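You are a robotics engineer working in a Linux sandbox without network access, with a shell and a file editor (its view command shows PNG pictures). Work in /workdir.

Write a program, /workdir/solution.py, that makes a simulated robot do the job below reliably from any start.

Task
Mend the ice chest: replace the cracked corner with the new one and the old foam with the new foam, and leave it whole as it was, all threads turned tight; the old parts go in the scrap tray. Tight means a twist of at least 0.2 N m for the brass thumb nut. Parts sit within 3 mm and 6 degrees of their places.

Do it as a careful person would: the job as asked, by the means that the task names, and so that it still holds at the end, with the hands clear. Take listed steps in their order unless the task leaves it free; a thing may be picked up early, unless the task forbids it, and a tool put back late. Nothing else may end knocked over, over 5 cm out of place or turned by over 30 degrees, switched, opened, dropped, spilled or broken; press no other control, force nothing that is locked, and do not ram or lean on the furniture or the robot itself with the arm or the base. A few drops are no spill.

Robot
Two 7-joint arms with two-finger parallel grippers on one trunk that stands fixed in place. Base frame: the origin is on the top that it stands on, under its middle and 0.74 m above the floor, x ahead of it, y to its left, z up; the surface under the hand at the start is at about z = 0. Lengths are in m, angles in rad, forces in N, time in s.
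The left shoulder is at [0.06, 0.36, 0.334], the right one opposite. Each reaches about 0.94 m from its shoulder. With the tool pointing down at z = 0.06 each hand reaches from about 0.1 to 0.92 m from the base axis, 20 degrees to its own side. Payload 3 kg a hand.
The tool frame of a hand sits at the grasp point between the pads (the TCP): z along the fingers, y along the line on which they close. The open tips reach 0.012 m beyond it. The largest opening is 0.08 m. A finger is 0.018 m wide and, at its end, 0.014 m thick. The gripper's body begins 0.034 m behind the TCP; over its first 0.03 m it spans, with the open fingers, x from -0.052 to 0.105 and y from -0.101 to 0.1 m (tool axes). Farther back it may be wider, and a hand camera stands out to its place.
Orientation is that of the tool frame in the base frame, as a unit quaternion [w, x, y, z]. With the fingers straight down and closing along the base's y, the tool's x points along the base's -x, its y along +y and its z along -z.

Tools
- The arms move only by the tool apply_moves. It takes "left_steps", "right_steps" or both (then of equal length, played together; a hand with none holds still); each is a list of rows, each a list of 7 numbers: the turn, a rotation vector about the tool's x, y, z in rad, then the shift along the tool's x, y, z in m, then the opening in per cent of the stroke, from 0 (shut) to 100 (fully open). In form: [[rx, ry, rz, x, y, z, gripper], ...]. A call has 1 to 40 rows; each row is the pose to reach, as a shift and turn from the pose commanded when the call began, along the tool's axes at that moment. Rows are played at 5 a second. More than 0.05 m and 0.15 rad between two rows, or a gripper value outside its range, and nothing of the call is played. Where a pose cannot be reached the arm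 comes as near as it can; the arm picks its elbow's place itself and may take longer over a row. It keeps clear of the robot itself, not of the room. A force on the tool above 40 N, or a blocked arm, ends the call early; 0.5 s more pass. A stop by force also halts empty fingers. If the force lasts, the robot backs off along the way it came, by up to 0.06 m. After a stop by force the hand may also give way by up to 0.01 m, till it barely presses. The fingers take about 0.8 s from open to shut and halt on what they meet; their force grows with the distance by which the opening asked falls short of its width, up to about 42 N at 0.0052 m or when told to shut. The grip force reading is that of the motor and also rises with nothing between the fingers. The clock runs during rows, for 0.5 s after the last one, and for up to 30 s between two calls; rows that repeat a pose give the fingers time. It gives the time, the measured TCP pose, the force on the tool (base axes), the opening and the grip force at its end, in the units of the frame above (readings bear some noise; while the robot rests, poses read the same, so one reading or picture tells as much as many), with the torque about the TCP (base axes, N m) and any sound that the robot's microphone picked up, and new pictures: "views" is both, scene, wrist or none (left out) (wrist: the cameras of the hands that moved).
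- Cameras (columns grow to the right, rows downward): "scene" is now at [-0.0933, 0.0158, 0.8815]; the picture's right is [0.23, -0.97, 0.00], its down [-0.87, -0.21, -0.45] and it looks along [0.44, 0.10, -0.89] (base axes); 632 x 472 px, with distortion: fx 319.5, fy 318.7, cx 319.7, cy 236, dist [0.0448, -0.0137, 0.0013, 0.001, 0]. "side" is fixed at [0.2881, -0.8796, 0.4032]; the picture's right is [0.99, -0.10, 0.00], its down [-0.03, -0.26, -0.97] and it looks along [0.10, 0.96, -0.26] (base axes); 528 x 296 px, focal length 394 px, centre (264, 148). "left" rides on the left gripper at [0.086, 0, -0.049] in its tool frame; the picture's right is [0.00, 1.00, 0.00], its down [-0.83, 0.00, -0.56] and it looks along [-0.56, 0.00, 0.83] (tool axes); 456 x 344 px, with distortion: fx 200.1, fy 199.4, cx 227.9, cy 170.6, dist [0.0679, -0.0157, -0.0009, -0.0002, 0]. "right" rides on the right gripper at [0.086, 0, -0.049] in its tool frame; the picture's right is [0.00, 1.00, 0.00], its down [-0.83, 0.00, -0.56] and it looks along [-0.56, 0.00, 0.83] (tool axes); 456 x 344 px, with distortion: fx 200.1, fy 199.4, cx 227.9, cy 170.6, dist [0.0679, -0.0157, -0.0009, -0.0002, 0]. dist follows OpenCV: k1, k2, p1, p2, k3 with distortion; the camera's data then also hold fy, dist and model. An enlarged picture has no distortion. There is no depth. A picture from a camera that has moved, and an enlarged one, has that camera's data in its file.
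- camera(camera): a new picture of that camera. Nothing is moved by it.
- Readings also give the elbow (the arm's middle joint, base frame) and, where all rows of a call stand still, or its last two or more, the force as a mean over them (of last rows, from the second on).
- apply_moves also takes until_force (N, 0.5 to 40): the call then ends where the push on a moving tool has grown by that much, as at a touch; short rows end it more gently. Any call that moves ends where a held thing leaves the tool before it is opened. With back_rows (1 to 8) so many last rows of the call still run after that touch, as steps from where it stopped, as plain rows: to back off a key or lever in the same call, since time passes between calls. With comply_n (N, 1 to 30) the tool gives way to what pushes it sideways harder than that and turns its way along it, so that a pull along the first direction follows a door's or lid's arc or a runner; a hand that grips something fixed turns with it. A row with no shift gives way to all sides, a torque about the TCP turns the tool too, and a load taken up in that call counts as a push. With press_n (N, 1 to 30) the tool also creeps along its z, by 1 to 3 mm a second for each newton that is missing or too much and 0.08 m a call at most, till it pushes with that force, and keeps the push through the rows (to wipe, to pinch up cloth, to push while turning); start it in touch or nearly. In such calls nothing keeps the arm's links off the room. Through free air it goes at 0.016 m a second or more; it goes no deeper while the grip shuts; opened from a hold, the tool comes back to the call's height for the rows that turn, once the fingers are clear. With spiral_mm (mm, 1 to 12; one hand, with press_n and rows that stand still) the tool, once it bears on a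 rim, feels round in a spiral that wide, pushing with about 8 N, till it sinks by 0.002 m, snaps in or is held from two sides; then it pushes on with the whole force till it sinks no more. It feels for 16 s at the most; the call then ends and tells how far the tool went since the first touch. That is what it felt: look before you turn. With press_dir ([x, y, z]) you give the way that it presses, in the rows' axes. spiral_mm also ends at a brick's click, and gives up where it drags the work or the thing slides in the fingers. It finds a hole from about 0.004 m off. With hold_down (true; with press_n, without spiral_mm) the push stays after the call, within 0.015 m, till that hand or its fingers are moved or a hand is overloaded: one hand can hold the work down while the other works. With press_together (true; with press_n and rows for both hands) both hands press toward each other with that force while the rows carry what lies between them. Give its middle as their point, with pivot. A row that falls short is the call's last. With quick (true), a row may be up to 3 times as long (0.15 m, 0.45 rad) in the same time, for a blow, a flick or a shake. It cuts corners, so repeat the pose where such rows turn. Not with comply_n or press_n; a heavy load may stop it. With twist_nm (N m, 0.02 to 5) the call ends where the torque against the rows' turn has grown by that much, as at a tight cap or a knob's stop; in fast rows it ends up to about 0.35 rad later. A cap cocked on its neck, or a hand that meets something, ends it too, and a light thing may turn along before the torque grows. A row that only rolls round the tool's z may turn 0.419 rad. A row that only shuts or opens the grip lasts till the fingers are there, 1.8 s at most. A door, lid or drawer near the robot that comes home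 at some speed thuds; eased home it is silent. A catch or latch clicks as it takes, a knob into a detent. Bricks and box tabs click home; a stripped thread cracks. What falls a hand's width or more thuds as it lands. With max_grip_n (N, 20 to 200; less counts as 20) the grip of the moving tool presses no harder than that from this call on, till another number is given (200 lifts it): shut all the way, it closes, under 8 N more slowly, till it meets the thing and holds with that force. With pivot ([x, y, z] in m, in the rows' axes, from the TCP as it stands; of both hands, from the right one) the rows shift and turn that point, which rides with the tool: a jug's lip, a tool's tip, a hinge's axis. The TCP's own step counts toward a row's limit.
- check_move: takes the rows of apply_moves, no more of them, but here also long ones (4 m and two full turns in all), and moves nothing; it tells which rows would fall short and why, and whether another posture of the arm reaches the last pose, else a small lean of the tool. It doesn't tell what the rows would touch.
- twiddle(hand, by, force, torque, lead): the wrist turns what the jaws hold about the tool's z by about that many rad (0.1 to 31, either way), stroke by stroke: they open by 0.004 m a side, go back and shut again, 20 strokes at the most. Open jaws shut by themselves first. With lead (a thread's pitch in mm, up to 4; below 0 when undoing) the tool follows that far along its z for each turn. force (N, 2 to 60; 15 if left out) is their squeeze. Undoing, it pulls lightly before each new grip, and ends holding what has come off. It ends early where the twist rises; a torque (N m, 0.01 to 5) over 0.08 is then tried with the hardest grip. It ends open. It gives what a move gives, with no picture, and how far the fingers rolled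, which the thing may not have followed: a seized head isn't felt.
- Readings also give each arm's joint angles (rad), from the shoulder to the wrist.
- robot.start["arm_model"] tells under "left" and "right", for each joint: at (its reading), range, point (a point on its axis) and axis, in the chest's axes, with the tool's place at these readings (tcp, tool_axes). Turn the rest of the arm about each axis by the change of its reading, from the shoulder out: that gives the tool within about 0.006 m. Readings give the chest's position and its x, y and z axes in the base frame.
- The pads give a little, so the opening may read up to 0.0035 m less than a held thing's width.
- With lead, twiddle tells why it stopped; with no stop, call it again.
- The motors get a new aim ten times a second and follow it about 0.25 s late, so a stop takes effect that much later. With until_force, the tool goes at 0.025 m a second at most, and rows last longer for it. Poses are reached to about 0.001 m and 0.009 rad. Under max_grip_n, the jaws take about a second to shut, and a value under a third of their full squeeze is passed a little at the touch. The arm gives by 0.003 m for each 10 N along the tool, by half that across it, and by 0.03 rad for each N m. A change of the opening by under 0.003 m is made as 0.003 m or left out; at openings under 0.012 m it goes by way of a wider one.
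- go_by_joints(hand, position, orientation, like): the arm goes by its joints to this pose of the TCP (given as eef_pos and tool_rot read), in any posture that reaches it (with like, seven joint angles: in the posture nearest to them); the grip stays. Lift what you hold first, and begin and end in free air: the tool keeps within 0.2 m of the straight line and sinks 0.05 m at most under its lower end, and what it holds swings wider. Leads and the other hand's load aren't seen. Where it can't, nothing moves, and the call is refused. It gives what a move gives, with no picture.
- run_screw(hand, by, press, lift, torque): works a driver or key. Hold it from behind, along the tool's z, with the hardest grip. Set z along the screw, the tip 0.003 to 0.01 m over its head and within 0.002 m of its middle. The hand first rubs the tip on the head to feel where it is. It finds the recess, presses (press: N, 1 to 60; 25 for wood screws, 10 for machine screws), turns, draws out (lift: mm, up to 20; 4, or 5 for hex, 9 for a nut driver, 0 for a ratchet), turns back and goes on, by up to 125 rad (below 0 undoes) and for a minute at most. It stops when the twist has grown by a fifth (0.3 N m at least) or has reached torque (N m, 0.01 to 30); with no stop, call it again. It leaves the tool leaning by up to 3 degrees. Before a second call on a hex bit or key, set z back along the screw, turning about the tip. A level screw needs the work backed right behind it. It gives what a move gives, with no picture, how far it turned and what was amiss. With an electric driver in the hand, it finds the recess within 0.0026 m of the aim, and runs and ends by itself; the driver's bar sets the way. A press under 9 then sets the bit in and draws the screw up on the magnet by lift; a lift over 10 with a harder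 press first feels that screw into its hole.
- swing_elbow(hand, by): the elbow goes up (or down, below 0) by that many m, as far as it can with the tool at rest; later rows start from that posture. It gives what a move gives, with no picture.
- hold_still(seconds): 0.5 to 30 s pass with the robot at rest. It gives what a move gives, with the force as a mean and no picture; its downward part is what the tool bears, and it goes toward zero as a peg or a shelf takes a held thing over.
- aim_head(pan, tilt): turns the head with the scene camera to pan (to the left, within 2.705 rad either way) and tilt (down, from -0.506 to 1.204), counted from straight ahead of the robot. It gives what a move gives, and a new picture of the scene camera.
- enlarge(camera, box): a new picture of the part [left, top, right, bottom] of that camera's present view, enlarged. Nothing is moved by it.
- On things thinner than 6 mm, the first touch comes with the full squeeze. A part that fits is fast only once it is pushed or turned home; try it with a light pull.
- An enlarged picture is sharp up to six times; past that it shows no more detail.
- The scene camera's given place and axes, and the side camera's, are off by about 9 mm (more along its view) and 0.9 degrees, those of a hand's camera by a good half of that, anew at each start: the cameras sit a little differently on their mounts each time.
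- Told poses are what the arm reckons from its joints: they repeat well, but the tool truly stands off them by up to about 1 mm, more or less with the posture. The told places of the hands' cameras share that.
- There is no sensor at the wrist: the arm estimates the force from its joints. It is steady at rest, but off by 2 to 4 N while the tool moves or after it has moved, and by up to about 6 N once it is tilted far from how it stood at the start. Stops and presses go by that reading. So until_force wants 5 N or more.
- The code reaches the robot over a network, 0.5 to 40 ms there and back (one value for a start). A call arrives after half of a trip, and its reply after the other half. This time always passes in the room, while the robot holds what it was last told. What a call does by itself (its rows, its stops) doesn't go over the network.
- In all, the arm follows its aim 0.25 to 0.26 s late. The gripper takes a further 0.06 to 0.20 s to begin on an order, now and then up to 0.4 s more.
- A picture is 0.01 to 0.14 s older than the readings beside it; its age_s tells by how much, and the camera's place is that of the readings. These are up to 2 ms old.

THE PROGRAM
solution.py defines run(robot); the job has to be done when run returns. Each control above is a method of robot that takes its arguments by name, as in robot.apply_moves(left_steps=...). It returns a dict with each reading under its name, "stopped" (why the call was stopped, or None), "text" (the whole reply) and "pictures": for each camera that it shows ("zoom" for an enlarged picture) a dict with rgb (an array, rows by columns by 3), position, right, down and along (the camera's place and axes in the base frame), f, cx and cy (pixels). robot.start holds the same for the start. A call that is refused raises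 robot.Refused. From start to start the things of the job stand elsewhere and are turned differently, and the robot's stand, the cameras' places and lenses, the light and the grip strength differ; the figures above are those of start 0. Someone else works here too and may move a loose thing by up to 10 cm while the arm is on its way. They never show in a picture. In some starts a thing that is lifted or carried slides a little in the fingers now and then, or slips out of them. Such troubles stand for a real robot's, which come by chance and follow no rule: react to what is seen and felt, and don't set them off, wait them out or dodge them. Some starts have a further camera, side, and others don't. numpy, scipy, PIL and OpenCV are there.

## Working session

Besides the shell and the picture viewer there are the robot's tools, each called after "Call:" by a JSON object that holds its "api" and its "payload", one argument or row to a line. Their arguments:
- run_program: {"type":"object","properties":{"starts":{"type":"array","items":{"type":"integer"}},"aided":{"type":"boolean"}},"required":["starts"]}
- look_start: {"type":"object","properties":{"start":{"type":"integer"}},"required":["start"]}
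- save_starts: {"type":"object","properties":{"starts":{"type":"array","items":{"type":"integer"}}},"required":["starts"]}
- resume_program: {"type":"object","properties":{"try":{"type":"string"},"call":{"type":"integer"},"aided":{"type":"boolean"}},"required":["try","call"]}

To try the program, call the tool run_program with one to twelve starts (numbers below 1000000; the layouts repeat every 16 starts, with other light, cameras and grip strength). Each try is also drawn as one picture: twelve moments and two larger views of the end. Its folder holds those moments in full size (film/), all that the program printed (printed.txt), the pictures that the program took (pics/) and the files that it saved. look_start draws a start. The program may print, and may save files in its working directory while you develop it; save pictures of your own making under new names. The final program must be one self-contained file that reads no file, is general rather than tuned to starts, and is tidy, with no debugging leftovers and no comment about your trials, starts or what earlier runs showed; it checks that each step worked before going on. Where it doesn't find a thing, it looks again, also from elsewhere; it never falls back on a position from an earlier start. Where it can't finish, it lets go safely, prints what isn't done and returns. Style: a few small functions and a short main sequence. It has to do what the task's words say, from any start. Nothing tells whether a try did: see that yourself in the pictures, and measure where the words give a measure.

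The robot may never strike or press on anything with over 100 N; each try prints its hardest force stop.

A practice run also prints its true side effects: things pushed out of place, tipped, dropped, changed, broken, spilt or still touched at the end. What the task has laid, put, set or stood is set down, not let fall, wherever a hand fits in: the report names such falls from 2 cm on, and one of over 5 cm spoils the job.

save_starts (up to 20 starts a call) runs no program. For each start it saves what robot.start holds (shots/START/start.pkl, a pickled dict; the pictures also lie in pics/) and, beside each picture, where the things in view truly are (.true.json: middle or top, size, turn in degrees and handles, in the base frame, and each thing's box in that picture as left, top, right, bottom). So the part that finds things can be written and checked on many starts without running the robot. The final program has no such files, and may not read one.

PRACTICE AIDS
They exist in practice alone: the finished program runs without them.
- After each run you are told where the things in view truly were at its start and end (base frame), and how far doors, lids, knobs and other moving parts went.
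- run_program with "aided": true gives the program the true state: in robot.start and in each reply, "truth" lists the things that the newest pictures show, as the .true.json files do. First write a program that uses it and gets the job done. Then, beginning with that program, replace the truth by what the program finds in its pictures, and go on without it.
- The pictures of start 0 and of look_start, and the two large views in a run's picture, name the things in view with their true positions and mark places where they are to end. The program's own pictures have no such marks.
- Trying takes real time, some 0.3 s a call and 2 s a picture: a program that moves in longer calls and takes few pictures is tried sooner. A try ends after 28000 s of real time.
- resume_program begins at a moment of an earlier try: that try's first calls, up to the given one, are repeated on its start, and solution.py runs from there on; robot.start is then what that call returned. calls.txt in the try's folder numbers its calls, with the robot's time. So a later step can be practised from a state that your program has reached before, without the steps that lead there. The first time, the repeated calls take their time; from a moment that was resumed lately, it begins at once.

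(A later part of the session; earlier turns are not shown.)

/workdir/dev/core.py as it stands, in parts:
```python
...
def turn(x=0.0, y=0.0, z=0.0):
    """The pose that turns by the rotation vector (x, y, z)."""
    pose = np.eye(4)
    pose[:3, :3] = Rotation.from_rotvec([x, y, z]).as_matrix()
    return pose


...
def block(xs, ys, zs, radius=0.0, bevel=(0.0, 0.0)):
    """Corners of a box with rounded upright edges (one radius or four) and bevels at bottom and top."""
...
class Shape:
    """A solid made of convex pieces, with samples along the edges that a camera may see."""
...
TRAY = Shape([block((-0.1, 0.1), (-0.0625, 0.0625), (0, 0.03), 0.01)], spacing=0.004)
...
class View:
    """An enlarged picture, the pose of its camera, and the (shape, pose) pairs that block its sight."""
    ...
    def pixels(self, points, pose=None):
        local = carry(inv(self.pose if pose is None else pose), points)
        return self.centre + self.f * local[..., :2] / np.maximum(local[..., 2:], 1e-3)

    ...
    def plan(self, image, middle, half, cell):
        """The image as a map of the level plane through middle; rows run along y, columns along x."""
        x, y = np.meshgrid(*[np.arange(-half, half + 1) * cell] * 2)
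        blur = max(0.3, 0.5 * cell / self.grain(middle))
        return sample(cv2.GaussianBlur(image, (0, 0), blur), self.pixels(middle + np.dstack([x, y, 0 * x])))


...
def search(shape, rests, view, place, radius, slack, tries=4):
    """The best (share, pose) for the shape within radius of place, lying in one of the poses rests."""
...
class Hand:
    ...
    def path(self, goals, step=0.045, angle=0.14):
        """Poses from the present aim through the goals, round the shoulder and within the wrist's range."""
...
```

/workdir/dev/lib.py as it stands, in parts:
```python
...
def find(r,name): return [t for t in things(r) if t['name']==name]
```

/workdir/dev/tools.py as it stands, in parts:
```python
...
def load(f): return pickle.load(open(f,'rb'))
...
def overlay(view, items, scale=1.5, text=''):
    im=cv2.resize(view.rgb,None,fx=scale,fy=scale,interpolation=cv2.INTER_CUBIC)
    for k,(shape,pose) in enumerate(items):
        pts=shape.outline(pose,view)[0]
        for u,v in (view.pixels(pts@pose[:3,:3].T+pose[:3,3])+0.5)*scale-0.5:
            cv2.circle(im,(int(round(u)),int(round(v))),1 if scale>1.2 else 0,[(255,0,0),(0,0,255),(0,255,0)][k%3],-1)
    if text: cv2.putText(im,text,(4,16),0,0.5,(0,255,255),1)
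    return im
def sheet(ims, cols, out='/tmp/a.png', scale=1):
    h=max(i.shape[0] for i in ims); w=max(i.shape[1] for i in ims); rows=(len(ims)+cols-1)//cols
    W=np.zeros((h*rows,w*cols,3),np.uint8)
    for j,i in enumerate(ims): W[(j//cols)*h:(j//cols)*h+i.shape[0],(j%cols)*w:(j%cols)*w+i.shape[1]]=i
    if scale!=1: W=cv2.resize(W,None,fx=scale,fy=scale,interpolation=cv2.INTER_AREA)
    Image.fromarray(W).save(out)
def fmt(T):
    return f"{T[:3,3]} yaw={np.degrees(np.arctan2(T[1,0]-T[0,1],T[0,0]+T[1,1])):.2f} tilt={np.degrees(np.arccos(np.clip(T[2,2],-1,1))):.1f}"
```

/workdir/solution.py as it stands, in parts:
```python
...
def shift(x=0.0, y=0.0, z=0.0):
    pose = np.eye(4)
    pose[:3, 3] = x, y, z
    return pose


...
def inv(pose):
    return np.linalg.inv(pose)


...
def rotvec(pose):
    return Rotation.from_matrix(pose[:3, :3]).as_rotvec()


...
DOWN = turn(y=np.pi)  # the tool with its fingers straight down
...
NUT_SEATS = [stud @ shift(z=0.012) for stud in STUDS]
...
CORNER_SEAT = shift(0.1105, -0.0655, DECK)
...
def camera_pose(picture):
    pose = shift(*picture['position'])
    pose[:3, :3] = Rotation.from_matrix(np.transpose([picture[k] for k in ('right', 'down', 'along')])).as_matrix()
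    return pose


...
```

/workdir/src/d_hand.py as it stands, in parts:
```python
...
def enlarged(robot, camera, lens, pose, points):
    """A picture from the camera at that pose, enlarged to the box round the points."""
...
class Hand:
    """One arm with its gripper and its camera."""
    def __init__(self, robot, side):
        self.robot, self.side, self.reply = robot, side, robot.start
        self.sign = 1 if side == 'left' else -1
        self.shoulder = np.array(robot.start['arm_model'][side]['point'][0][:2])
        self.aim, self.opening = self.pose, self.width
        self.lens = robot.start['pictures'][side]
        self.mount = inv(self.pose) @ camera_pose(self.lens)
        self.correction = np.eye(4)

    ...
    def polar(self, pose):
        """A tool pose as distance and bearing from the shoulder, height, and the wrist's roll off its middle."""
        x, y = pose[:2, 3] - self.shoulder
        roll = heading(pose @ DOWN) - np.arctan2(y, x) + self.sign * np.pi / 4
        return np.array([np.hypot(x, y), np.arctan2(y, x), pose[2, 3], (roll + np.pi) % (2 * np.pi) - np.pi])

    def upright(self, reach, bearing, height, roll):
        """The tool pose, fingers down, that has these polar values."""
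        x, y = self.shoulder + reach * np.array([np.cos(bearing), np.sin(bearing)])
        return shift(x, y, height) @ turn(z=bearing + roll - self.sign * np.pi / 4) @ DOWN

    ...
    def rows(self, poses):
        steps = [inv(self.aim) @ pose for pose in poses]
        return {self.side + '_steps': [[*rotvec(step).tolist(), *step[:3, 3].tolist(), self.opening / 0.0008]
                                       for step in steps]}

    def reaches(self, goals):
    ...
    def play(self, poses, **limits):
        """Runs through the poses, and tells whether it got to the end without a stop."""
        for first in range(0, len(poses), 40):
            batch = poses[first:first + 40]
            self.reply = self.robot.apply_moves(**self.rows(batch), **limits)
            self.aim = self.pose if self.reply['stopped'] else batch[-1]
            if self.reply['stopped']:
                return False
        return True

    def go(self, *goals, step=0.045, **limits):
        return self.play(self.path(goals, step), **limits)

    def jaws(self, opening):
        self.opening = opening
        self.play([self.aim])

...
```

View /tmp/a.png

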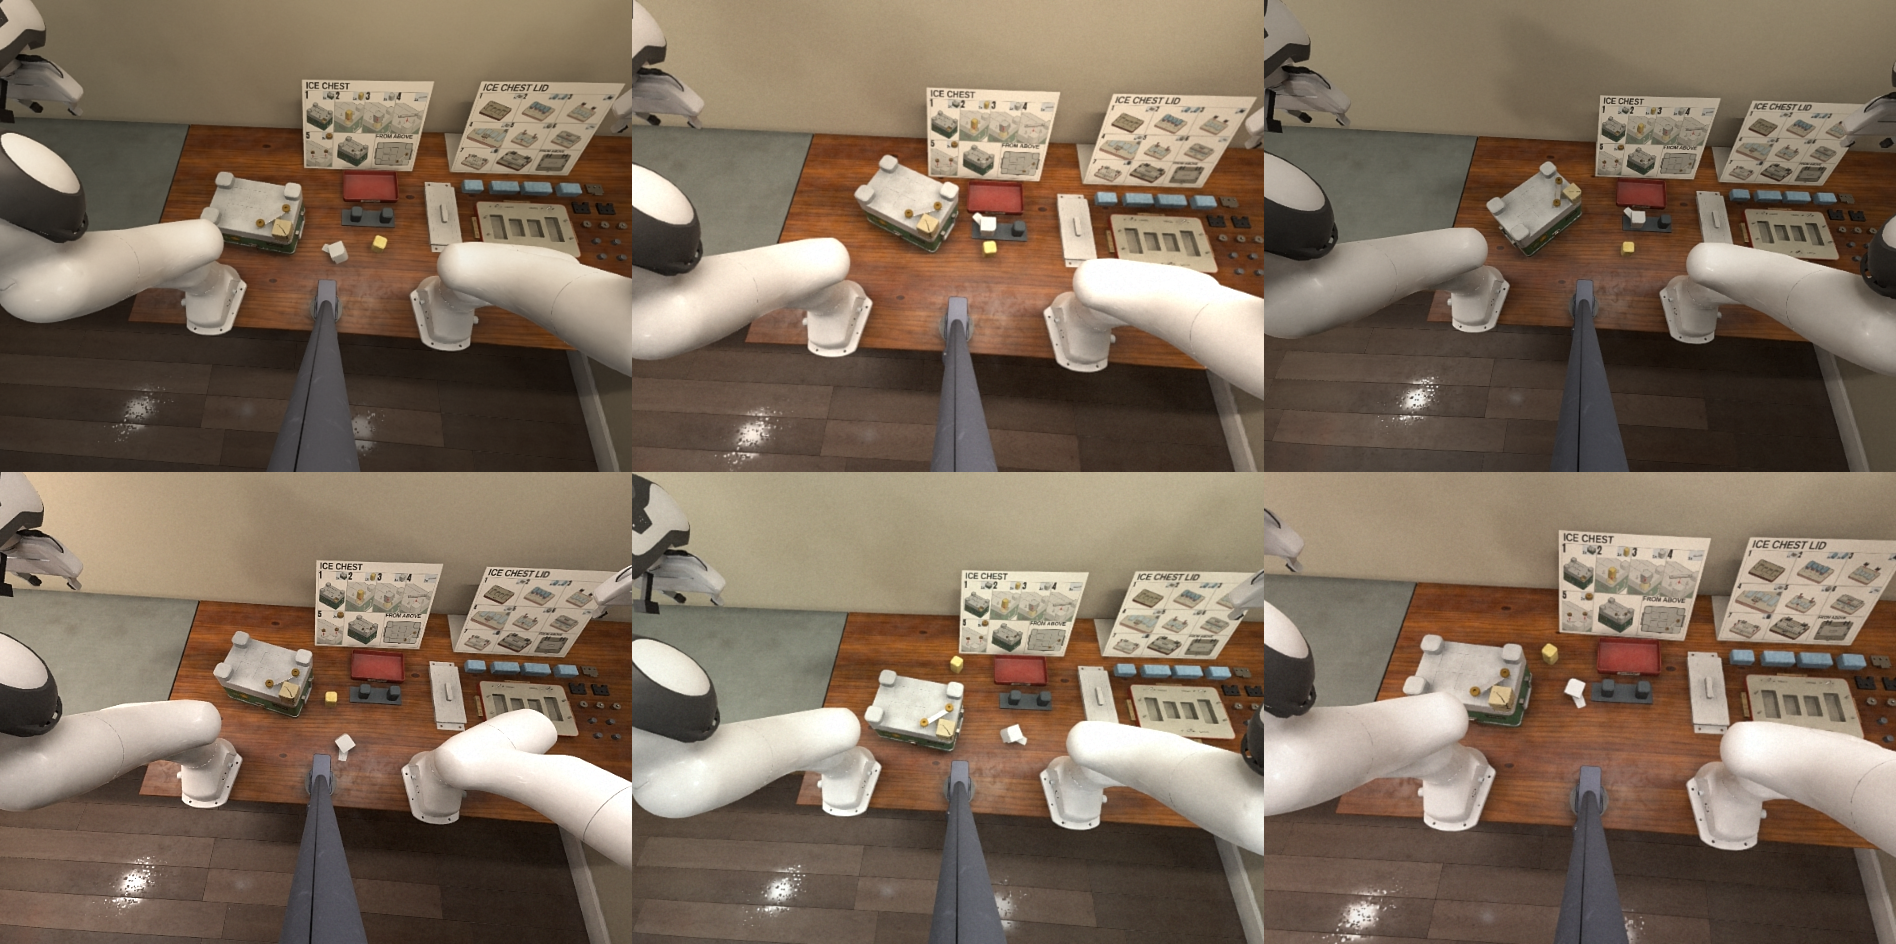

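```bash
cd /workdir; cat > /tmp/v.py <<'E'
import sys; sys.path.insert(0,'dev')
from tools import *
import os
ims=[]
for s in (100,101,102,103,104,106,108,109,110,112,113):
    if os.path.exists(f'runs/007_start{s}/hand0.pkl'):
        for k in (0,1): ims.append(load(f'runs/007_start{s}/hand{k}.pkl')['pic']['rgb'])
        break
sheet(ims,2)
for s in range(16):
    tr=json.load(open(glob.glob(f'shots/{s}/pics/*scene.true.json')[0]))
    tr=tr if isinstance(tr,list) else tr.get('things',tr)
    d={t['name']:t for t in tr}
    o=f'{s:2d} '
    for n in ('ice chest','new foam','new corner','scrap tray'):
        o+=f"{n[-5:]} {np.round(d[n]['centre'],3)} {d[n].get('yaw',0):6.0f} | " if n in d else f'{n} ? | '
    print(o)
E
python /tmp/v.py; cat runs/007_start103/printed.txt | cut -c1-220
```

```text
 0 chest [0.406 0.22  0.089]    -95 |  foam [0.22  0.151 0.028]   -117 | orner [ 0.127 -0.001  0.016]     -6 |  tray [ 0.45  -0.116  0.015]    -86 | 
 1 chest [0.218 0.125 0.089]    -59 |  foam [0.42  0.169 0.028]    121 | orner [ 0.18  -0.26   0.016]    101 |  tray [ 0.443 -0.232  0.015]    -87 | 
 2 chest [0.314 0.116 0.089]    -29 |  foam [ 0.214 -0.098  0.028]    112 | orner [ 0.344 -0.176  0.039]    -90 |  tray [ 0.46  -0.22   0.015]    -90 | 
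 3 chest [0.313 0.158 0.089]    -71 |  foam [ 0.192 -0.136  0.028]    -38 | orner [ 0.343 -0.177  0.039]    -90 |  tray [ 0.467 -0.256  0.015]    -90 | 
 4 chest [0.279 0.24  0.089]    -98 |  foam [ 0.222 -0.167  0.028]    -20 | orner [ 0.195 -0.016  0.016]    -69 |  tray [ 0.459 -0.142  0.015]    -89 | 
 5 chest [0.367 0.17  0.089]   -115 |  foam [ 0.251 -0.096  0.028]   -170 | orner [ 0.343 -0.077  0.039]    -90 |  tray [ 0.46  -0.12   0.015]    -90 | 
 6 chest [0.321 0.177 0.089]    -45 |  foam [ 0.212 -0.152  0.028]      0 | orner [ 0.344 -0.176  0.039]    -90 |  tray [ 0.464 -0.215  0.015]    -92 | 
 7 chest [0.335 0.203 0.089]   -105 |  foam [ 0.292 -0.02   0.028]     92 | orner [ 0.119 -0.073  0.016]     41 |  tray [ 0.451 -0.193  0.015]    -92 | 
 8 chest [0.231 0.145 0.089]    -99 |  foam [0.468 0.027 0.028]    149 | orner [ 0.187 -0.191  0.016]    117 |  tray [ 0.46  -0.22   0.015]    -90 | 
 9 chest [0.311 0.23  0.089]    -69 |  foam [ 0.24  -0.074  0.028]    136 | orner [ 0.343 -0.027  0.039]    -90 |  tray [ 0.465 -0.093  0.015]    -90 | 
10 chest [0.293 0.342 0.089]    -94 |  foam [0.445 0.149 0.028]    -32 | orner [0.312 0.055 0.016]     76 |  tray [ 0.458 -0.105  0.015]    -90 | 
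11 chest [0.323 0.195 0.089]    -50 |  foam [ 0.161 -0.078  0.028]     34 | orner [ 0.343 -0.177  0.039]    -90 |  tray [ 0.46  -0.22   0.015]    -90 | 
12 chest [0.286 0.2   0.089]   -124 |  foam [ 0.123 -0.018  0.028]     12 | orner [ 0.224 -0.117  0.016]     -9 |  tray [ 0.452 -0.143  0.015]    -96 | 
13 chest [0.346 0.132 0.089]    -47 |  foam [ 0.135 -0.125  0.028]    129 | orner [ 0.255 -0.241  0.016]    178 |  tray [ 0.444 -0.216  0.015]    -91 | 
14 chest [0.318 0.167 0.089]   -103 |  foam [ 0.304 -0.079  0.028]   -113 | orner [ 0.138 -0.044  0.016]     -5 |  tray [ 0.443 -0.215  0.015]    -88 | 
15 chest [0.154 0.1   0.089]    -89 |  foam [ 0.12  -0.137  0.028]   -151 | orner [ 0.365 -0.047  0.016]    168 |  tray [ 0.445 -0.278  0.015]    -98 | 
left True [0.42 0.75 0.42 0.  ] [-0.1  0.7 -0.2] None 2.1 [-0.141, -0.517, -0.508, 2.29, -0.248, 1.312, -0.569]
right True [ 0.42 -0.75  0.42  0.  ] [ 0.2  0.7 -0.6] None 6.6 [0.489, -0.859, -0.911, 2.248, -0.639, 1.522, -0.206]
right True [ 0.55  1.14  0.34 -2.  ] [ 1.5 -0.2  0.5] None 13.8 [1.328, -0.002, -0.194, 2.049, -0.002, 1.096, 1.211]
right True [ 0.55  1.14  0.25 -2.  ] [-0.1  0.3  0.5] None 15.7 [1.309, 0.099, -0.173, 2.169, 0.019, 0.878, 1.199]
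right True [0.55 1.14 0.25 0.  ] [0.3 0.1 0.1] None 19.2 [1.161, 0.098, -0.023, 2.169, 0.0, 0.874, -0.784]
right True [0.55 1.14 0.25 2.  ] [0.  0.1 0.3] None 22.7 [1.018, 0.096, 0.122, 2.175, -0.016, 0.867, -2.775]
right hand would fall short: row 15, 16, 17, 18 (row 15: joint 2, 7 at its end (1 is at the shoulder); short by 0.002 m and 1.047 rad; another posture of the arm reaches the last pose)
right hand would fall short: row 13, 14, 15, 16, 17 (row 13: joint 2, 7 at its end (1 is at the shoulder); short by 0.002 m and 1.396 rad; another posture of the arm reaches the last pose)
right True [0.55 1.14 0.3  0.  ] [ 0.1 -0.4  0.4] None 26.4 [1.028, 0.031, 0.11, 2.115, -0.003, 0.993, -0.78]
right True [ 0.42  0.82  0.3  -1.6 ] [-0.3  0.1  0.4] None 29.7 [0.735, -0.339, 0.082, 2.519, 0.035, 0.955, 0.796]
right True [ 0.42  0.82  0.3  -0.03] [0.1 0.  0. ] None 32.6 [0.967, -0.337, -0.143, 2.515, -0.059, 0.96, -0.707]
right True [ 0.41  0.97  0.19 -0.8 ] [-0.1 -0.3  0.3] None 34.7 [0.911, -0.161, 0.063, 2.672, 0.016, 0.634, 0.007]
right True [0.41 0.97 0.19 0.8 ] [ 0.5 -0.2  1. ] None 38.2 [1.148, -0.164, -0.183, 2.672, -0.049, 0.63, -1.55]
right True [0.41 0.97 0.3  0.  ] [-0.2 -0.7  0.4] None 40.0 [1.059, -0.38, -0.086, 2.555, -0.037, 0.962, -0.754]
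right True [ 0.42 -0.75  0.42  0.  ] [-1.1 -0.4  0.3] None 44.0 [0.115, -0.607, -0.702, 2.278, -0.382, 1.367, -0.445]
left True [ 0.44 -1.44  0.19  0.8 ] [-0.2  0.2  0.2] None 49.7 [0.801, -0.113, 0.648, 2.592, 0.108, 0.644, -0.063]
left True [ 0.44 -1.44  0.19 -0.8 ] [0.5 0.7 0.2] None 53.2 [1.0, -0.101, 0.442, 2.592, 0.072, 0.644, -1.644]
left True [ 0.44 -1.44  0.3   0.  ] [ 0.4  0.5 -0.2] None 55.0 [0.934, -0.333, 0.485, 2.475, 0.185, 0.972, -0.925]
left True [0.42 0.75 0.42 0.  ] [-0.8  0.6 -0.4] None 59.9 [-0.192, -0.503, -0.469, 2.29, -0.223, 1.311, -0.585]
```

View /tmp/a.png

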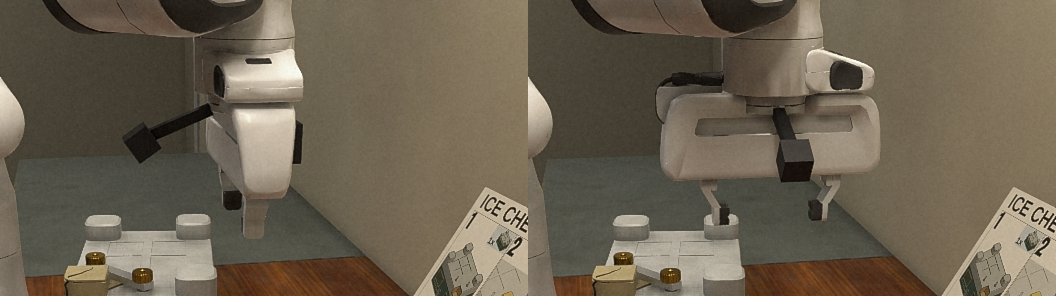

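```bash
cd /workdir; cat src/a_* src/b_* src/c_* src/d_* > dev/core.py; cat > /tmp/v.py <<'E'
import sys; sys.path.insert(0,'dev')
from tools import *
from core import *
st=load('shots/0/start.pkl')
for side in ('left','right'):
    m=st['arm_model'][side]; print(side,{k:np.round(v,3).tolist() for k,v in m.items()})
ims=[]
for s in (100,101,102,103,104,106,108,109,110,112,113):
    v=View(load(f'runs/007_start{s}/wide.pkl')['pic']); tr={t['name']:t for t in load(f'runs/007_start{s}/truth.pkl')}
    o=f'{s} '
    def col(p):
        px=v.pixels(np.array(p)); c=np.median(v.rgb[int(px[1])-1:int(px[1])+2,int(px[0])-1:int(px[0])+2].reshape(-1,3),0); return c.astype(int)
    for n,z in (('ice chest',.152),('new foam',.045),('new corner',None),('scrap tray',0.004)):
        c=list(tr[n]['centre']); c[2]=z or c[2]+0.012
        o+=f'{n[-5:]} {col(c)} '
    pl=v.plan(v.rgb,np.array([0.3,0.05,0.0]),110,0.004)
    o+=f'bench {np.median(pl[60:160,60:160].reshape(-1,3),0)}'
    print(o); ims.append(v.rgb)
sheet(ims,4,scale=0.75)
print([t['name'] for t in tr.values()])
E
python /tmp/v.py
```

```text
Traceback (most recent call last):
  File "/tmp/v.py", line 6, in <module>
    m=st['arm_model'][side]; print(side,{k:np.round(v,3).tolist() for k,v in m.items()})
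                                           ~~~~~~~~^^^^^
numpy._core._exceptions._UFuncOutputCastingError: Cannot cast ufunc 'multiply' output from dtype('float64') to dtype('bool') with casting rule 'same_kind'
```

View /tmp/a.png

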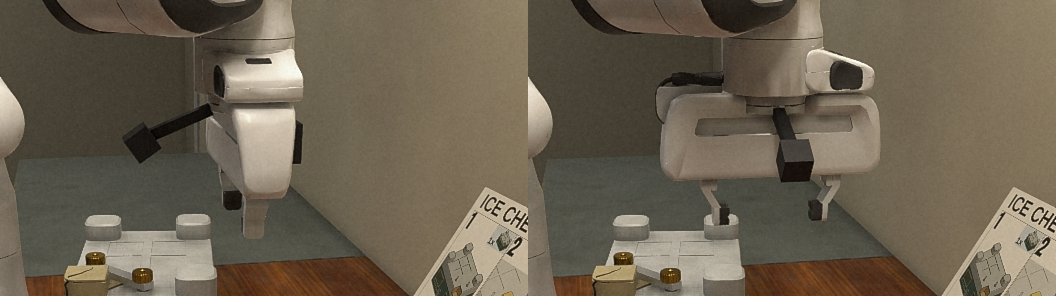

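```bash
cd /workdir; sed -i 's/print(side,{k:np.round(v,3).tolist() for k,v in m.items()})/print(side,m)/' /tmp/v.py; python /tmp/v.py
```

```text
left {'at': [0.10769, -0.63652, -0.02217, 2.49111, -0.01396, 1.28701, 0.09372], 'range': [[-2.86234, 2.86234], [-1.72788, 1.72788], [-2.86234, 2.86234], [0.10472, 3.03687], [-2.86234, 2.86234], [-0.57596, 3.12414], [-3.64774, 2.07694]], 'point': [[0.06, 0.36, 0.0], [0.06, 0.36, 0.0], [-0.1267, 0.3802, 0.2542], [-0.0606, 0.3749, 0.3032], [0.3295, 0.3393, 0.2748], [0.3295, 0.3393, 0.2748], [0.4171, 0.3311, 0.1678]], 'axis': [[0.0, 0.0, -1.0], [0.1075, 0.9942, 0.0], [0.591, -0.0639, -0.8042], [0.0898, 0.9959, -0.0132], [-0.9558, 0.0899, 0.2801], [0.0937, 0.9956, 0.0002], [0.0001, -0.0002, 1.0]], 'slides': [False, False, False, False, False, False, False], 'tcp': [0.4171, 0.3311, 0.0678], 'tool_axes': [[-1.0, 0.0001, 0.0001], [0.0001, 1.0, 0.0002], [-0.0001, 0.0002, -1.0]]}
right {'at': [0.54838, -0.10158, 0.0925, 1.9326, 0.01012, 1.31161, 0.63897], 'range': [[-2.86234, 2.86234], [-1.72788, 1.72788], [-2.86234, 2.86234], [0.10472, 3.03687], [-2.86234, 2.86234], [-0.57596, 3.12414], [-3.64774, 2.07694]], 'point': [[0.06, -0.36, 0.0], [0.06, -0.36, 0.0], [0.0327, -0.3767, 0.3144], [0.0984, -0.3276, 0.3227], [0.4131, -0.0933, 0.3035], [0.4131, -0.0933, 0.3035], [0.4836, -0.041, 0.1964]], 'axis': [[0.0, 0.0, 1.0], [-0.5213, 0.8534, 0.0], [-0.0865, -0.0528, 0.9948], [-0.5975, 0.8018, -0.0094], [0.7762, 0.5754, -0.2577], [-0.5954, 0.8034, 0.0004], [-0.0014, -0.0005, -1.0]], 'slides': [False, False, False, False, False, False, False], 'tcp': [0.4835, -0.041, 0.0964], 'tool_axes': [[-1.0, 0.0012, 0.0014], [0.0012, 1.0, -0.0005], [-0.0014, -0.0005, -1.0]]}
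100 chest [189 179 159]  foam [109  83  41] orner [64 43 29]  tray [140  61  48] bench [117.  75.  49.]
101 chest [232 218 200]  foam [80 53 30] orner [54 24  8]  tray [175  85  72] bench [158. 102.  71.]
102 chest [169 163 152]  foam [220 195 123] orner [188 181 168]  tray [122  54  43] bench [98. 65. 44.]
103 chest [198 186 174]  foam [239 203 115] orner [211 201 191]  tray [155  66  54] bench [128.  82.  58.]
104 chest [222 219 205]  foam [139  81  33] orner [251 254 244]  tray [164  79  66] bench [141.  96.  66.]
106 chest [189 178 168]  foam [227 195 115] orner [237 228 221]  tray [152  63  54] bench [122.  74.  52.]
108 chest [160 148 130]  foam [200 168  96] orner [150 138 121]  tray [113  48  37] bench [95. 60. 40.]
109 chest [179 164 151]  foam [222 179  96] orner [184 168 155]  tray [115  49  38] bench [103.  63.  41.]
110 chest [187 179 159]  foam [235 200 105] orner [218 208 185]  tray [143  62  47] bench [121.  80.  53.]
112 chest [192 176 159]  foam [245 209 118] orner [223 206 186]  tray [152  67  52] bench [122.  74.  50.]
113 chest [183 184 170]  foam [184 163  89] orner [198 198 185]  tray [125  60  48] bench [108.  79.  59.]
['ice chest', 'new corner', 'new foam', 'clamp bar', 'brass thumb nut', 'cracked corner', 'corner scrap', 'chest leaflet', 'scrap tray']
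```

View /tmp/a.png

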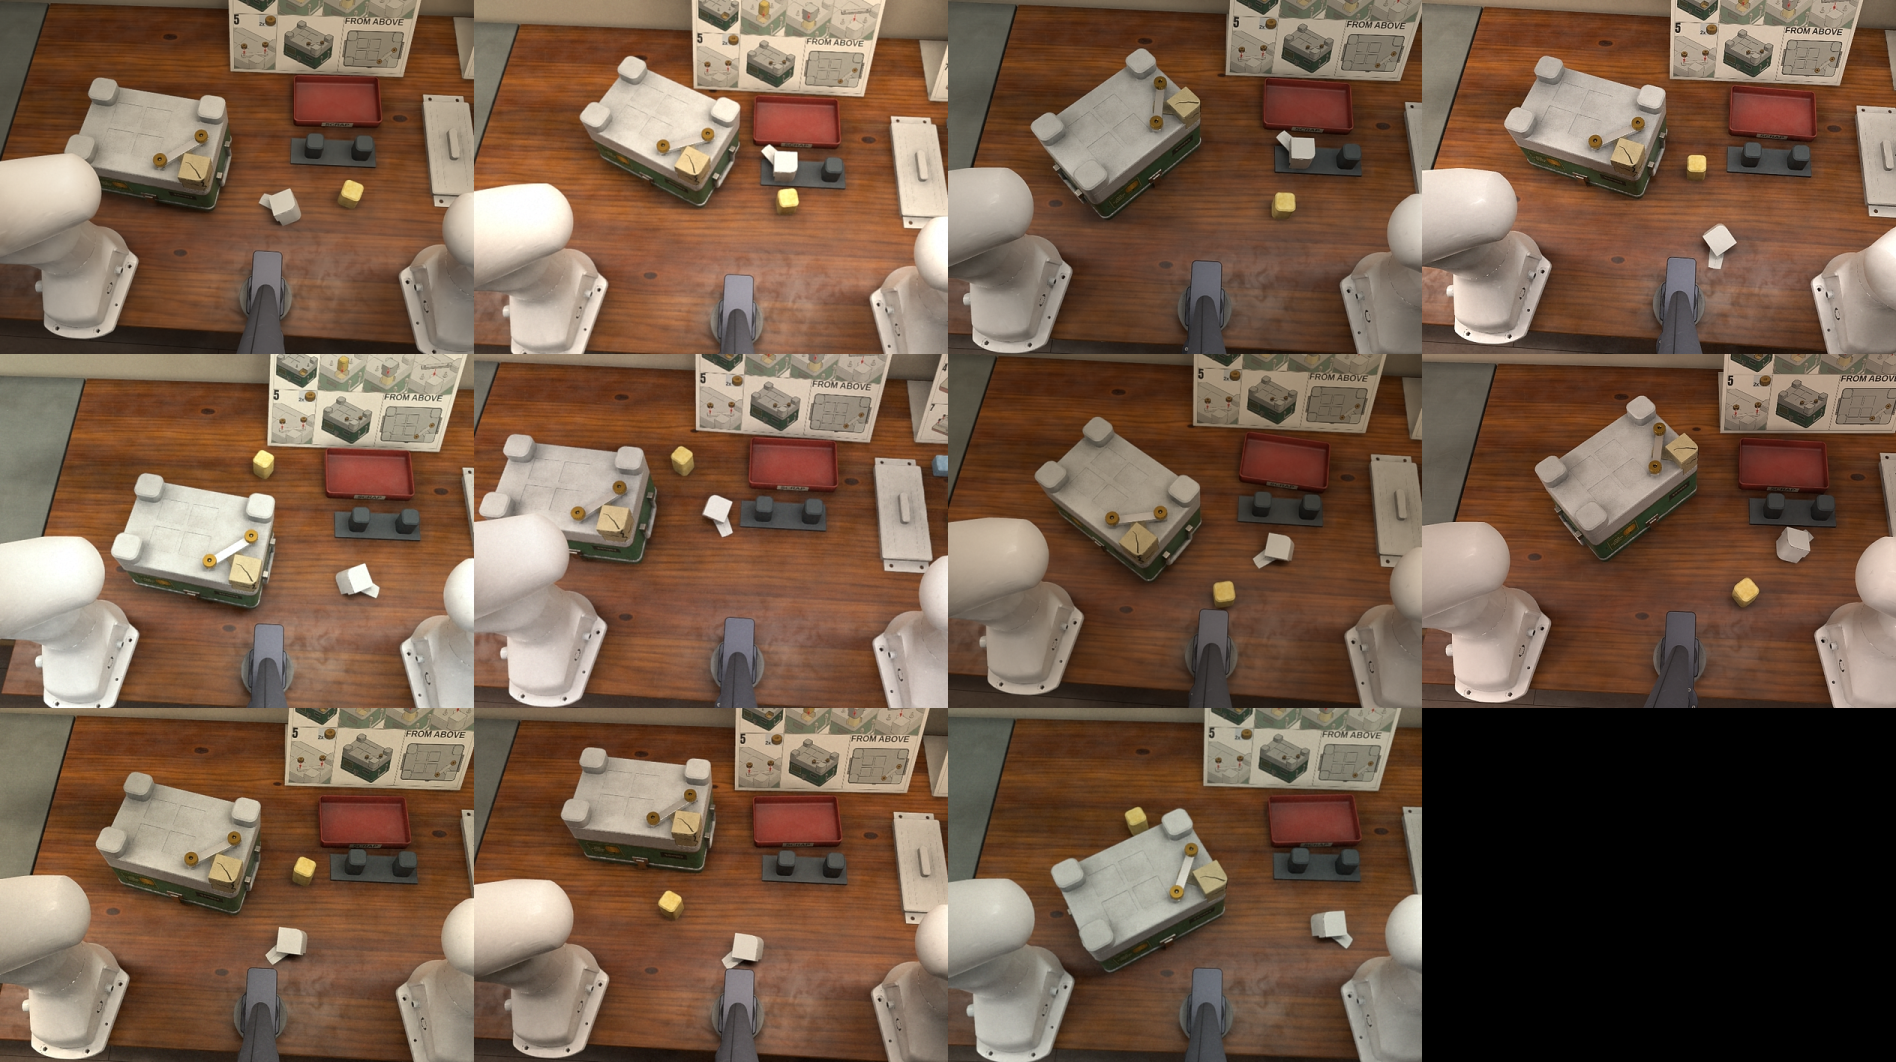

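```bash
cd /workdir; cat > /tmp/v.py <<'E'
import sys; sys.path.insert(0,'dev')
from tools import *
from core import *
STAND=Shape([block((-0.087,0.087),(-0.031,0.031),(0,0.004))]+[block((x-0.017,x+0.017),(-0.017,0.017),(0.004,0.058),0.008,(0,0.003)) for x in (-0.044,0.056)])
ims=[]
for s in (100,102,108,113):
    tr={t['name']:t for t in load(f'runs/007_start{s}/truth.pkl')}
    if s in(100,102):
        for n in ('corner scrap','chest leaflet','scrap tray'): print({k:v for k,v in tr[n].items() if k!='box'})
    v=View(load(f'runs/007_start{s}/s_tray.pkl')['pic'])
    c=np.array(tr['scrap tray']['centre']); t0=time.time()
    sh,T=search(TRAY,[turn(z=a) for a in np.arange(24)*np.pi/24],v,c,0.05,[0.01,0.01,0,0,0,0.1])
    sh2,T2=search(STAND,[turn(z=a) for a in np.arange(48)*np.pi/24],v,c-[0.12,0,0],0.05,[0.01,0.01,0,0,0,0.1])
    print(s,sh,fmt(T),c,sh2,fmt(T2),time.time()-t0)
    ims.append(overlay(v,[(TRAY,T),(STAND,T2)],1.4))
sheet(ims,2)
E
python /tmp/v.py
```

```text
{'name': 'corner scrap', 'top': [0.459, -0.142, 0.004], 'size': [0.194, 0.119], 'yaw': -89.0}
{'name': 'chest leaflet', 'centre': [0.639, -0.096, 0.133], 'size': [0.42, 0.193, 0.265], 'yaw': -90.0, 'tilt': 0, 'foot_top_z': [0.0, 0.265]}
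{'name': 'scrap tray', 'centre': [0.459, -0.142, 0.015], 'size': [0.2, 0.125, 0.03], 'yaw': -89.0, 'tilt': 0, 'foot_top_z': [0.0, 0.03]}
100 0.7192459866852469 [ 0.4845 -0.1555  0.    ] yaw=90.81 tilt=0.0 [ 0.459 -0.142  0.015] 0.5301879362547882 [ 0.3553 -0.1497  0.    ] yaw=-91.03 tilt=0.0 0.6483938694000244
{'name': 'corner scrap', 'top': [0.464, -0.215, 0.004], 'size': [0.194, 0.119], 'yaw': -92.0}
{'name': 'chest leaflet', 'centre': [0.648, -0.234, 0.133], 'size': [0.42, 0.193, 0.265], 'yaw': -89.0, 'tilt': 0, 'foot_top_z': [0.0, 0.265]}
{'name': 'scrap tray', 'centre': [0.464, -0.215, 0.015], 'size': [0.2, 0.125, 0.03], 'yaw': -92.0, 'tilt': 0, 'foot_top_z': [0.0, 0.03]}
102 0.7502187426873453 [ 0.4776 -0.2065  0.    ] yaw=88.23 tilt=0.0 [ 0.464 -0.215  0.015] 0.5373394493167581 [ 0.3412 -0.2378  0.    ] yaw=-89.45 tilt=0.0 0.6046898365020752
108 0.8047851043813972 [ 0.4661 -0.157   0.    ] yaw=83.05 tilt=0.0 [ 0.452 -0.143  0.015] 0.567641806636591 [ 0.3457 -0.1489  0.    ] yaw=-91.19 tilt=0.0 0.6648800373077393
113 0.7544037872351539 [ 0.457  -0.2212  0.    ] yaw=93.88 tilt=0.0 [ 0.443 -0.232  0.015] 0.509890611258755 [ 0.3454 -0.2416  0.    ] yaw=91.19 tilt=0.0 0.6225287914276123
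```

View /tmp/a.png

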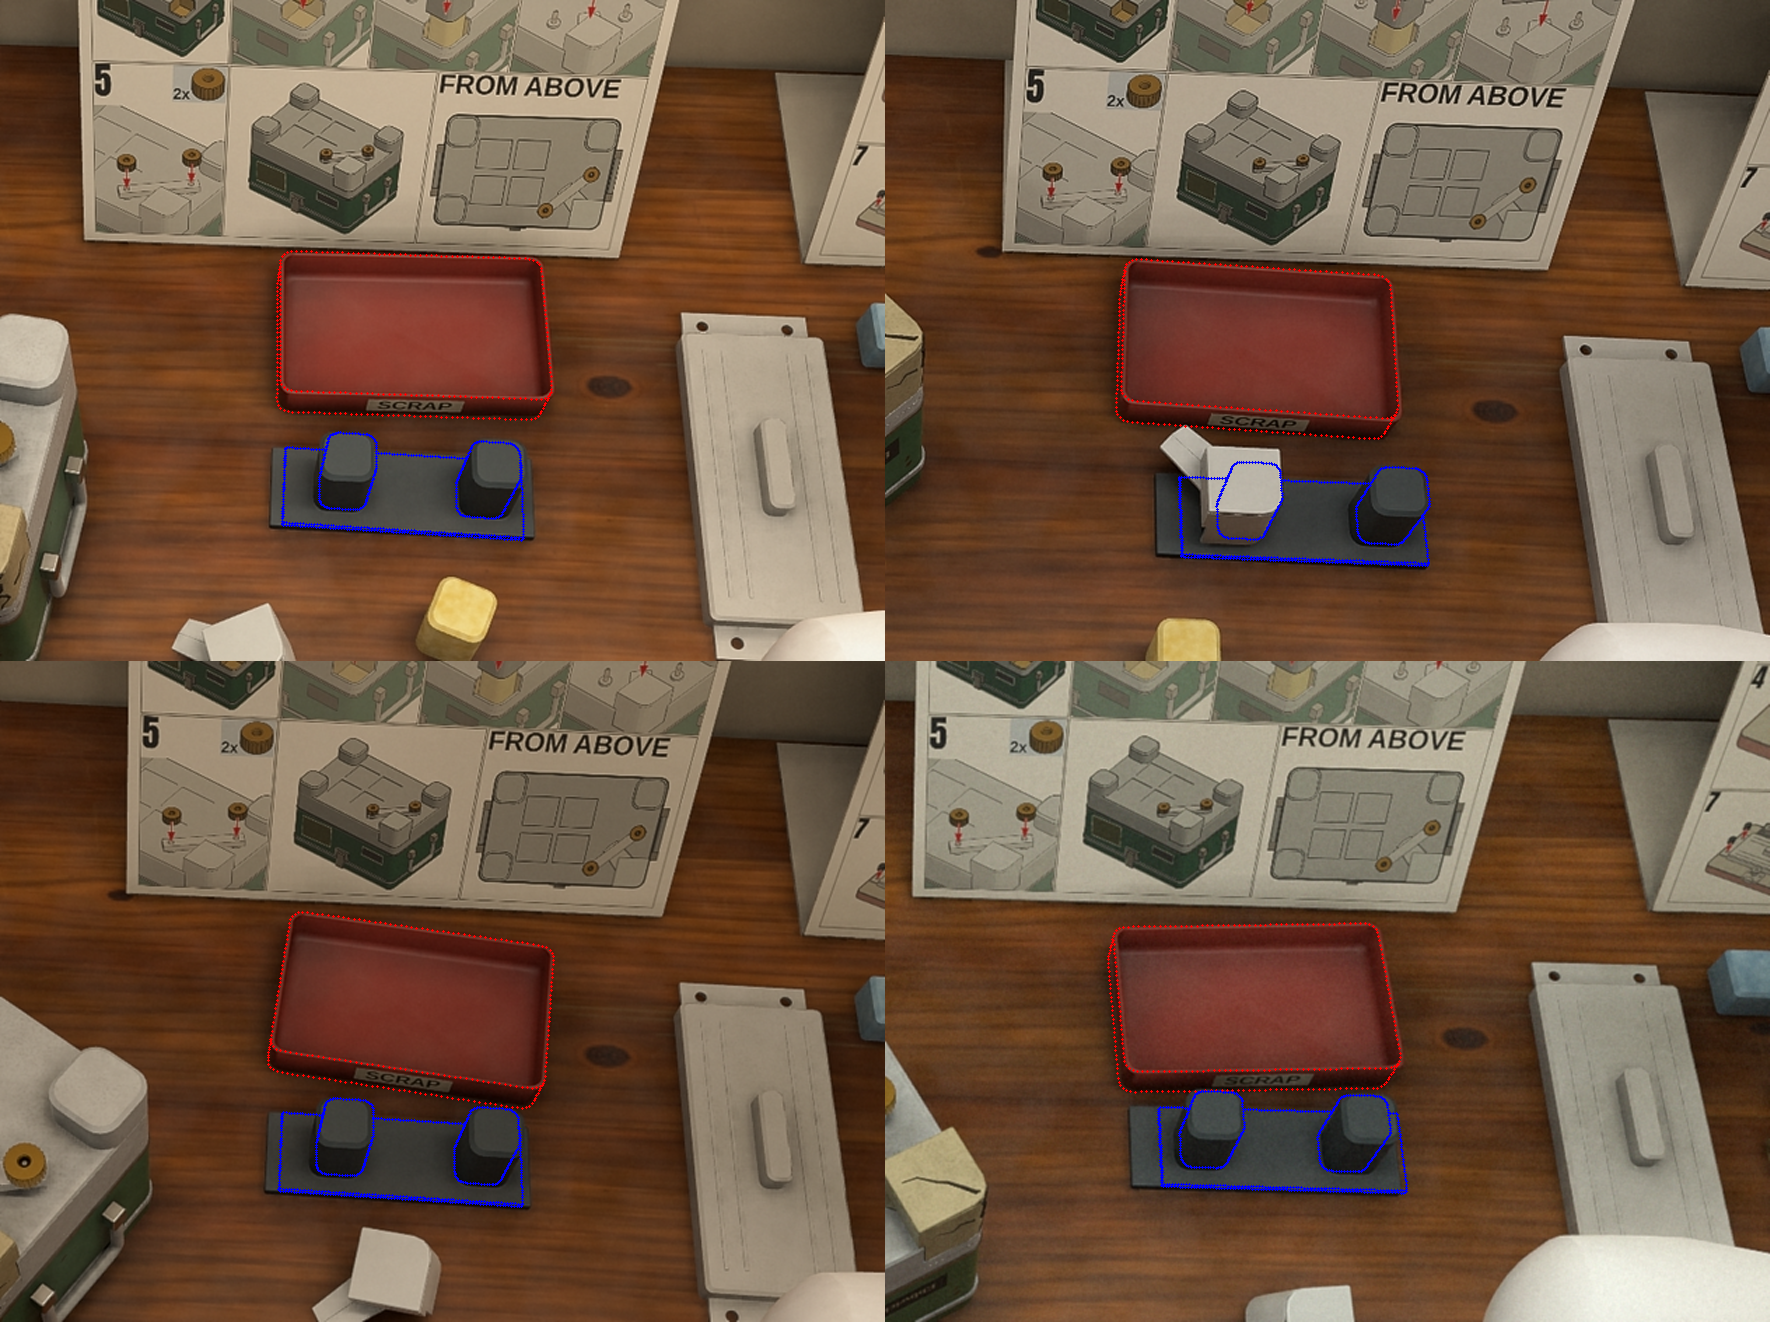

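```bash
cd /workdir; python - <<'E'
import re
p='src/d_hand.py'; s=open(p).read()
s=s.replace("self.aim, self.opening = self.pose, self.width","self.aim, self.opening = self.pose, min(self.width, 0.08)")
s=s.replace('''        steps = [inv(self.aim) @ pose for pose in poses]
        return {self.side + '_steps': [[*rotvec(step).tolist(), *step[:3, 3].tolist(), self.opening / 0.0008]
                                       for step in steps]}
''','''        rows = [[0.0] * 7]
        for pose in poses:
            step = inv(self.aim) @ pose
            short = rotvec(step)
            long = short * (1 - 2 * np.pi / max(np.linalg.norm(short), 1e-6))
            swing = min(short, long, key=lambda vector: np.linalg.norm(vector - rows[-1][:3]))
            rows.append([*swing.tolist(), *step[:3, 3].tolist(), self.opening / 0.0008])
        return {self.side + '_steps': rows[1:]}
''')
s=s.replace("range(0, len(poses), 40)","range(0, len(poses), 20)").replace("first + 40","first + 20")
s=s.replace('''    def jaws(self''','''    def swing(self, bearing):
        """Takes the arm high and round its shoulder to that bearing, with the elbow upright."""
        now = self.polar(self.pose)[1]
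        for angle in np.linspace(now, bearing, int(abs(bearing - now) / 1.2) + 2):
            pose = self.upright(0.52 if abs(angle) > 2 else 0.4, angle, 0.45, 0)
            self.reply = self.robot.go_by_joints(
                hand=self.side, position=pose[:3, 3].tolist(),
                orientation=np.roll(Rotation.from_matrix(pose[:3, :3]).as_quat(), 1).tolist(),
                like=[float(-self.sign * angle), -0.3, 0, 2.2, 0, 1.2, -0.8])
        self.aim = self.pose

    def jaws(self''')
open(p,'w').write(s)
E
cat > dev/explore8.py <<'E'
import pickle
def run(robot):
    log=open('log.txt','w')
    def P(*a): print(*a,file=log,flush=True)
    L,R=Hand(robot,'left'),Hand(robot,'right')
    def save(name,pic,hand=None): pickle.dump(dict(pic=pic,tool=None if hand is None else hand.pose),open(name+'.pkl','wb'))
    def snap(h,name,pts): save(name,enlarged(robot,h.side,h.lens,h.pose@h.mount,pts),h)
    def why(h,goals):
        t=robot.check_move(**h.rows(h.path(goals,0.2,0.5)))['text']
        return 'ok' if 'fall short' not in t else t[t.find('fall short')+11:][:130]
    def sw(h,b):
        h.swing(b); P('swing',h.side,b,h.reply['t'],h.reply['stopped'],h.reply[h.side+'_joint angles'])
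    tr={t['name']:t for t in robot.start['truth']}; pickle.dump(robot.start['truth'],open('truth.pkl','wb'))
    for h in (L,R): sw(h,h.sign*2.4)
    lens=robot.aim_head(pan=0.05,tilt=1.17)['pictures']['scene']; save('head',lens)
    scene=lambda n,pts: save(n,enlarged(robot,'scene',lens,camera_pose(lens),pts))
    scene('wide',[(x,y,0) for x in (0.03,0.62) for y in (-0.42,0.52)])
    C=shift(*tr['ice chest']['centre'][:2])@turn(z=np.radians(tr['ice chest']['yaw']))@shift(y=0.0035)
    def parts(h):
        for n in ('new foam','new corner'):
            c=np.array(tr[n]['centre']); r,b,_,_=h.polar(shift(*c)@DOWN)
            for roll in (-2.4,-1.6,-0.8,0,0.8,1.6,2.4):
                P(h.side,n,round(r,3),roll,why(h,[h.upright(r,b,0.25,roll),h.upright(r,b,c[2]+0.018,roll)]))
    sw(R,0.9)
    for s in NUT_SEATS+[CORNER_SEAT]:
        r,b,_,_=R.polar(C@s@DOWN)
        R.go(R.upright(r,b,0.25,0)); P('at',R.pose[:3,3],R.reply['stopped'],R.reply['right_joint angles'])
        for e in (-2.7,2.7): P('nut',round(r,3),e,why(R,[R.upright(r,b,0.1775,0),R.upright(r,b,0.1775,e)]))
    P('wrap',why(R,[R.upright(r,b,0.25,2.5),R.upright(r,b,0.25,-2.5)]))
    parts(R)
    for z in (0.02,0.05,0.1,0.18,0.25):
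        P(z,[(r,why(R,[R.upright(r,0.8,0.25,0),R.upright(r,0.8,z,0)])[:2]) for r in (0.24,0.26,0.28,0.3,0.32)])
    sw(R,-2.4); sw(L,-1.0); parts(L)
E
cat src/a_* src/b_* src/c_* src/d_* dev/explore8.py > solution.py; grep -i twiddle runs/00[345]*/calls.txt | cut -c1-250 | head; python - <<'E'
import pickle
for s in list(range(16))+list(range(100,120)):
    p=pickle.load(open(f'/workdir/shots/{s}/start.pkl','rb'))['pictures']
    print(s, p['side']['position'] if 'side' in p else None, end='; ')
E
```

```text
runs/003_start0/calls.txt:12 79.5 s twiddle
runs/004_start0/calls.txt:12 79.5 s twiddle
runs/004_start0/calls.txt:13 154.3 s twiddle
runs/004_start0/calls.txt:15 199.8 s twiddle
0 [ 0.2881 -0.8796  0.4032]; 1 [ 0.1296 -0.8902  0.3824]; 2 [ 0.1321 -0.9143  0.427 ]; 3 [ 0.192  -0.9201  0.4994]; 4 [ 0.2539 -0.7639  0.5571]; 5 [ 0.1117 -0.7597  0.4691]; 6 [ 0.3162 -0.9314  0.485 ]; 7 [ 0.4046 -0.8084  0.5089]; 8 [ 0.4178 -0.8484  0.5287]; 9 [ 0.3715 -0.7022  0.5672]; 10 [ 0.5468 -0.6971  0.5018]; 11 [ 0.6062 -0.876   0.3482]; 12 [ 0.3291 -0.8606  0.3761]; 13 [ 0.5579 -0.955   0.4364]; 14 [ 0.4205 -0.9401  0.3801]; 15 [ 0.3323 -0.9512  0.4337]; 100 [ 0.1894 -0.7737  0.5101]; 101 [ 0.2919 -1.1165  0.506 ]; 102 [ 0.3373 -0.9383  0.384 ]; 103 [ 0.28   -0.8129  0.5464]; 104 [ 0.3154 -0.8844  0.4814]; 105 [ 0.5402 -0.6697  0.5471]; 106 [ 0.1221 -0.747   0.4688]; 107 [ 0.1866 -0.9537  0.3845]; 108 [ 0.5636 -1.0897  0.6854]; 109 [ 0.5375 -0.9555  0.3785]; 110 [ 0.3271 -0.9327  0.3881]; 111 [ 0.4775 -0.9564  0.3652]; 112 [ 0.2779 -1.1631  0.6379]; 113 [ 0.4076 -0.858   0.4544]; 114 [ 0.0541 -0.889   0.5135]; 115 [ 0.1275 -0.9282  0.3766]; 116 [ 0.3113 -0.7894  0.4401]; 117 [ 0.3566 -0.7933  0.3591]; 118 [ 0.0654 -0.9262  0.349 ]; 119 [ 0.383  -0.8263  0.4602]; 
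```

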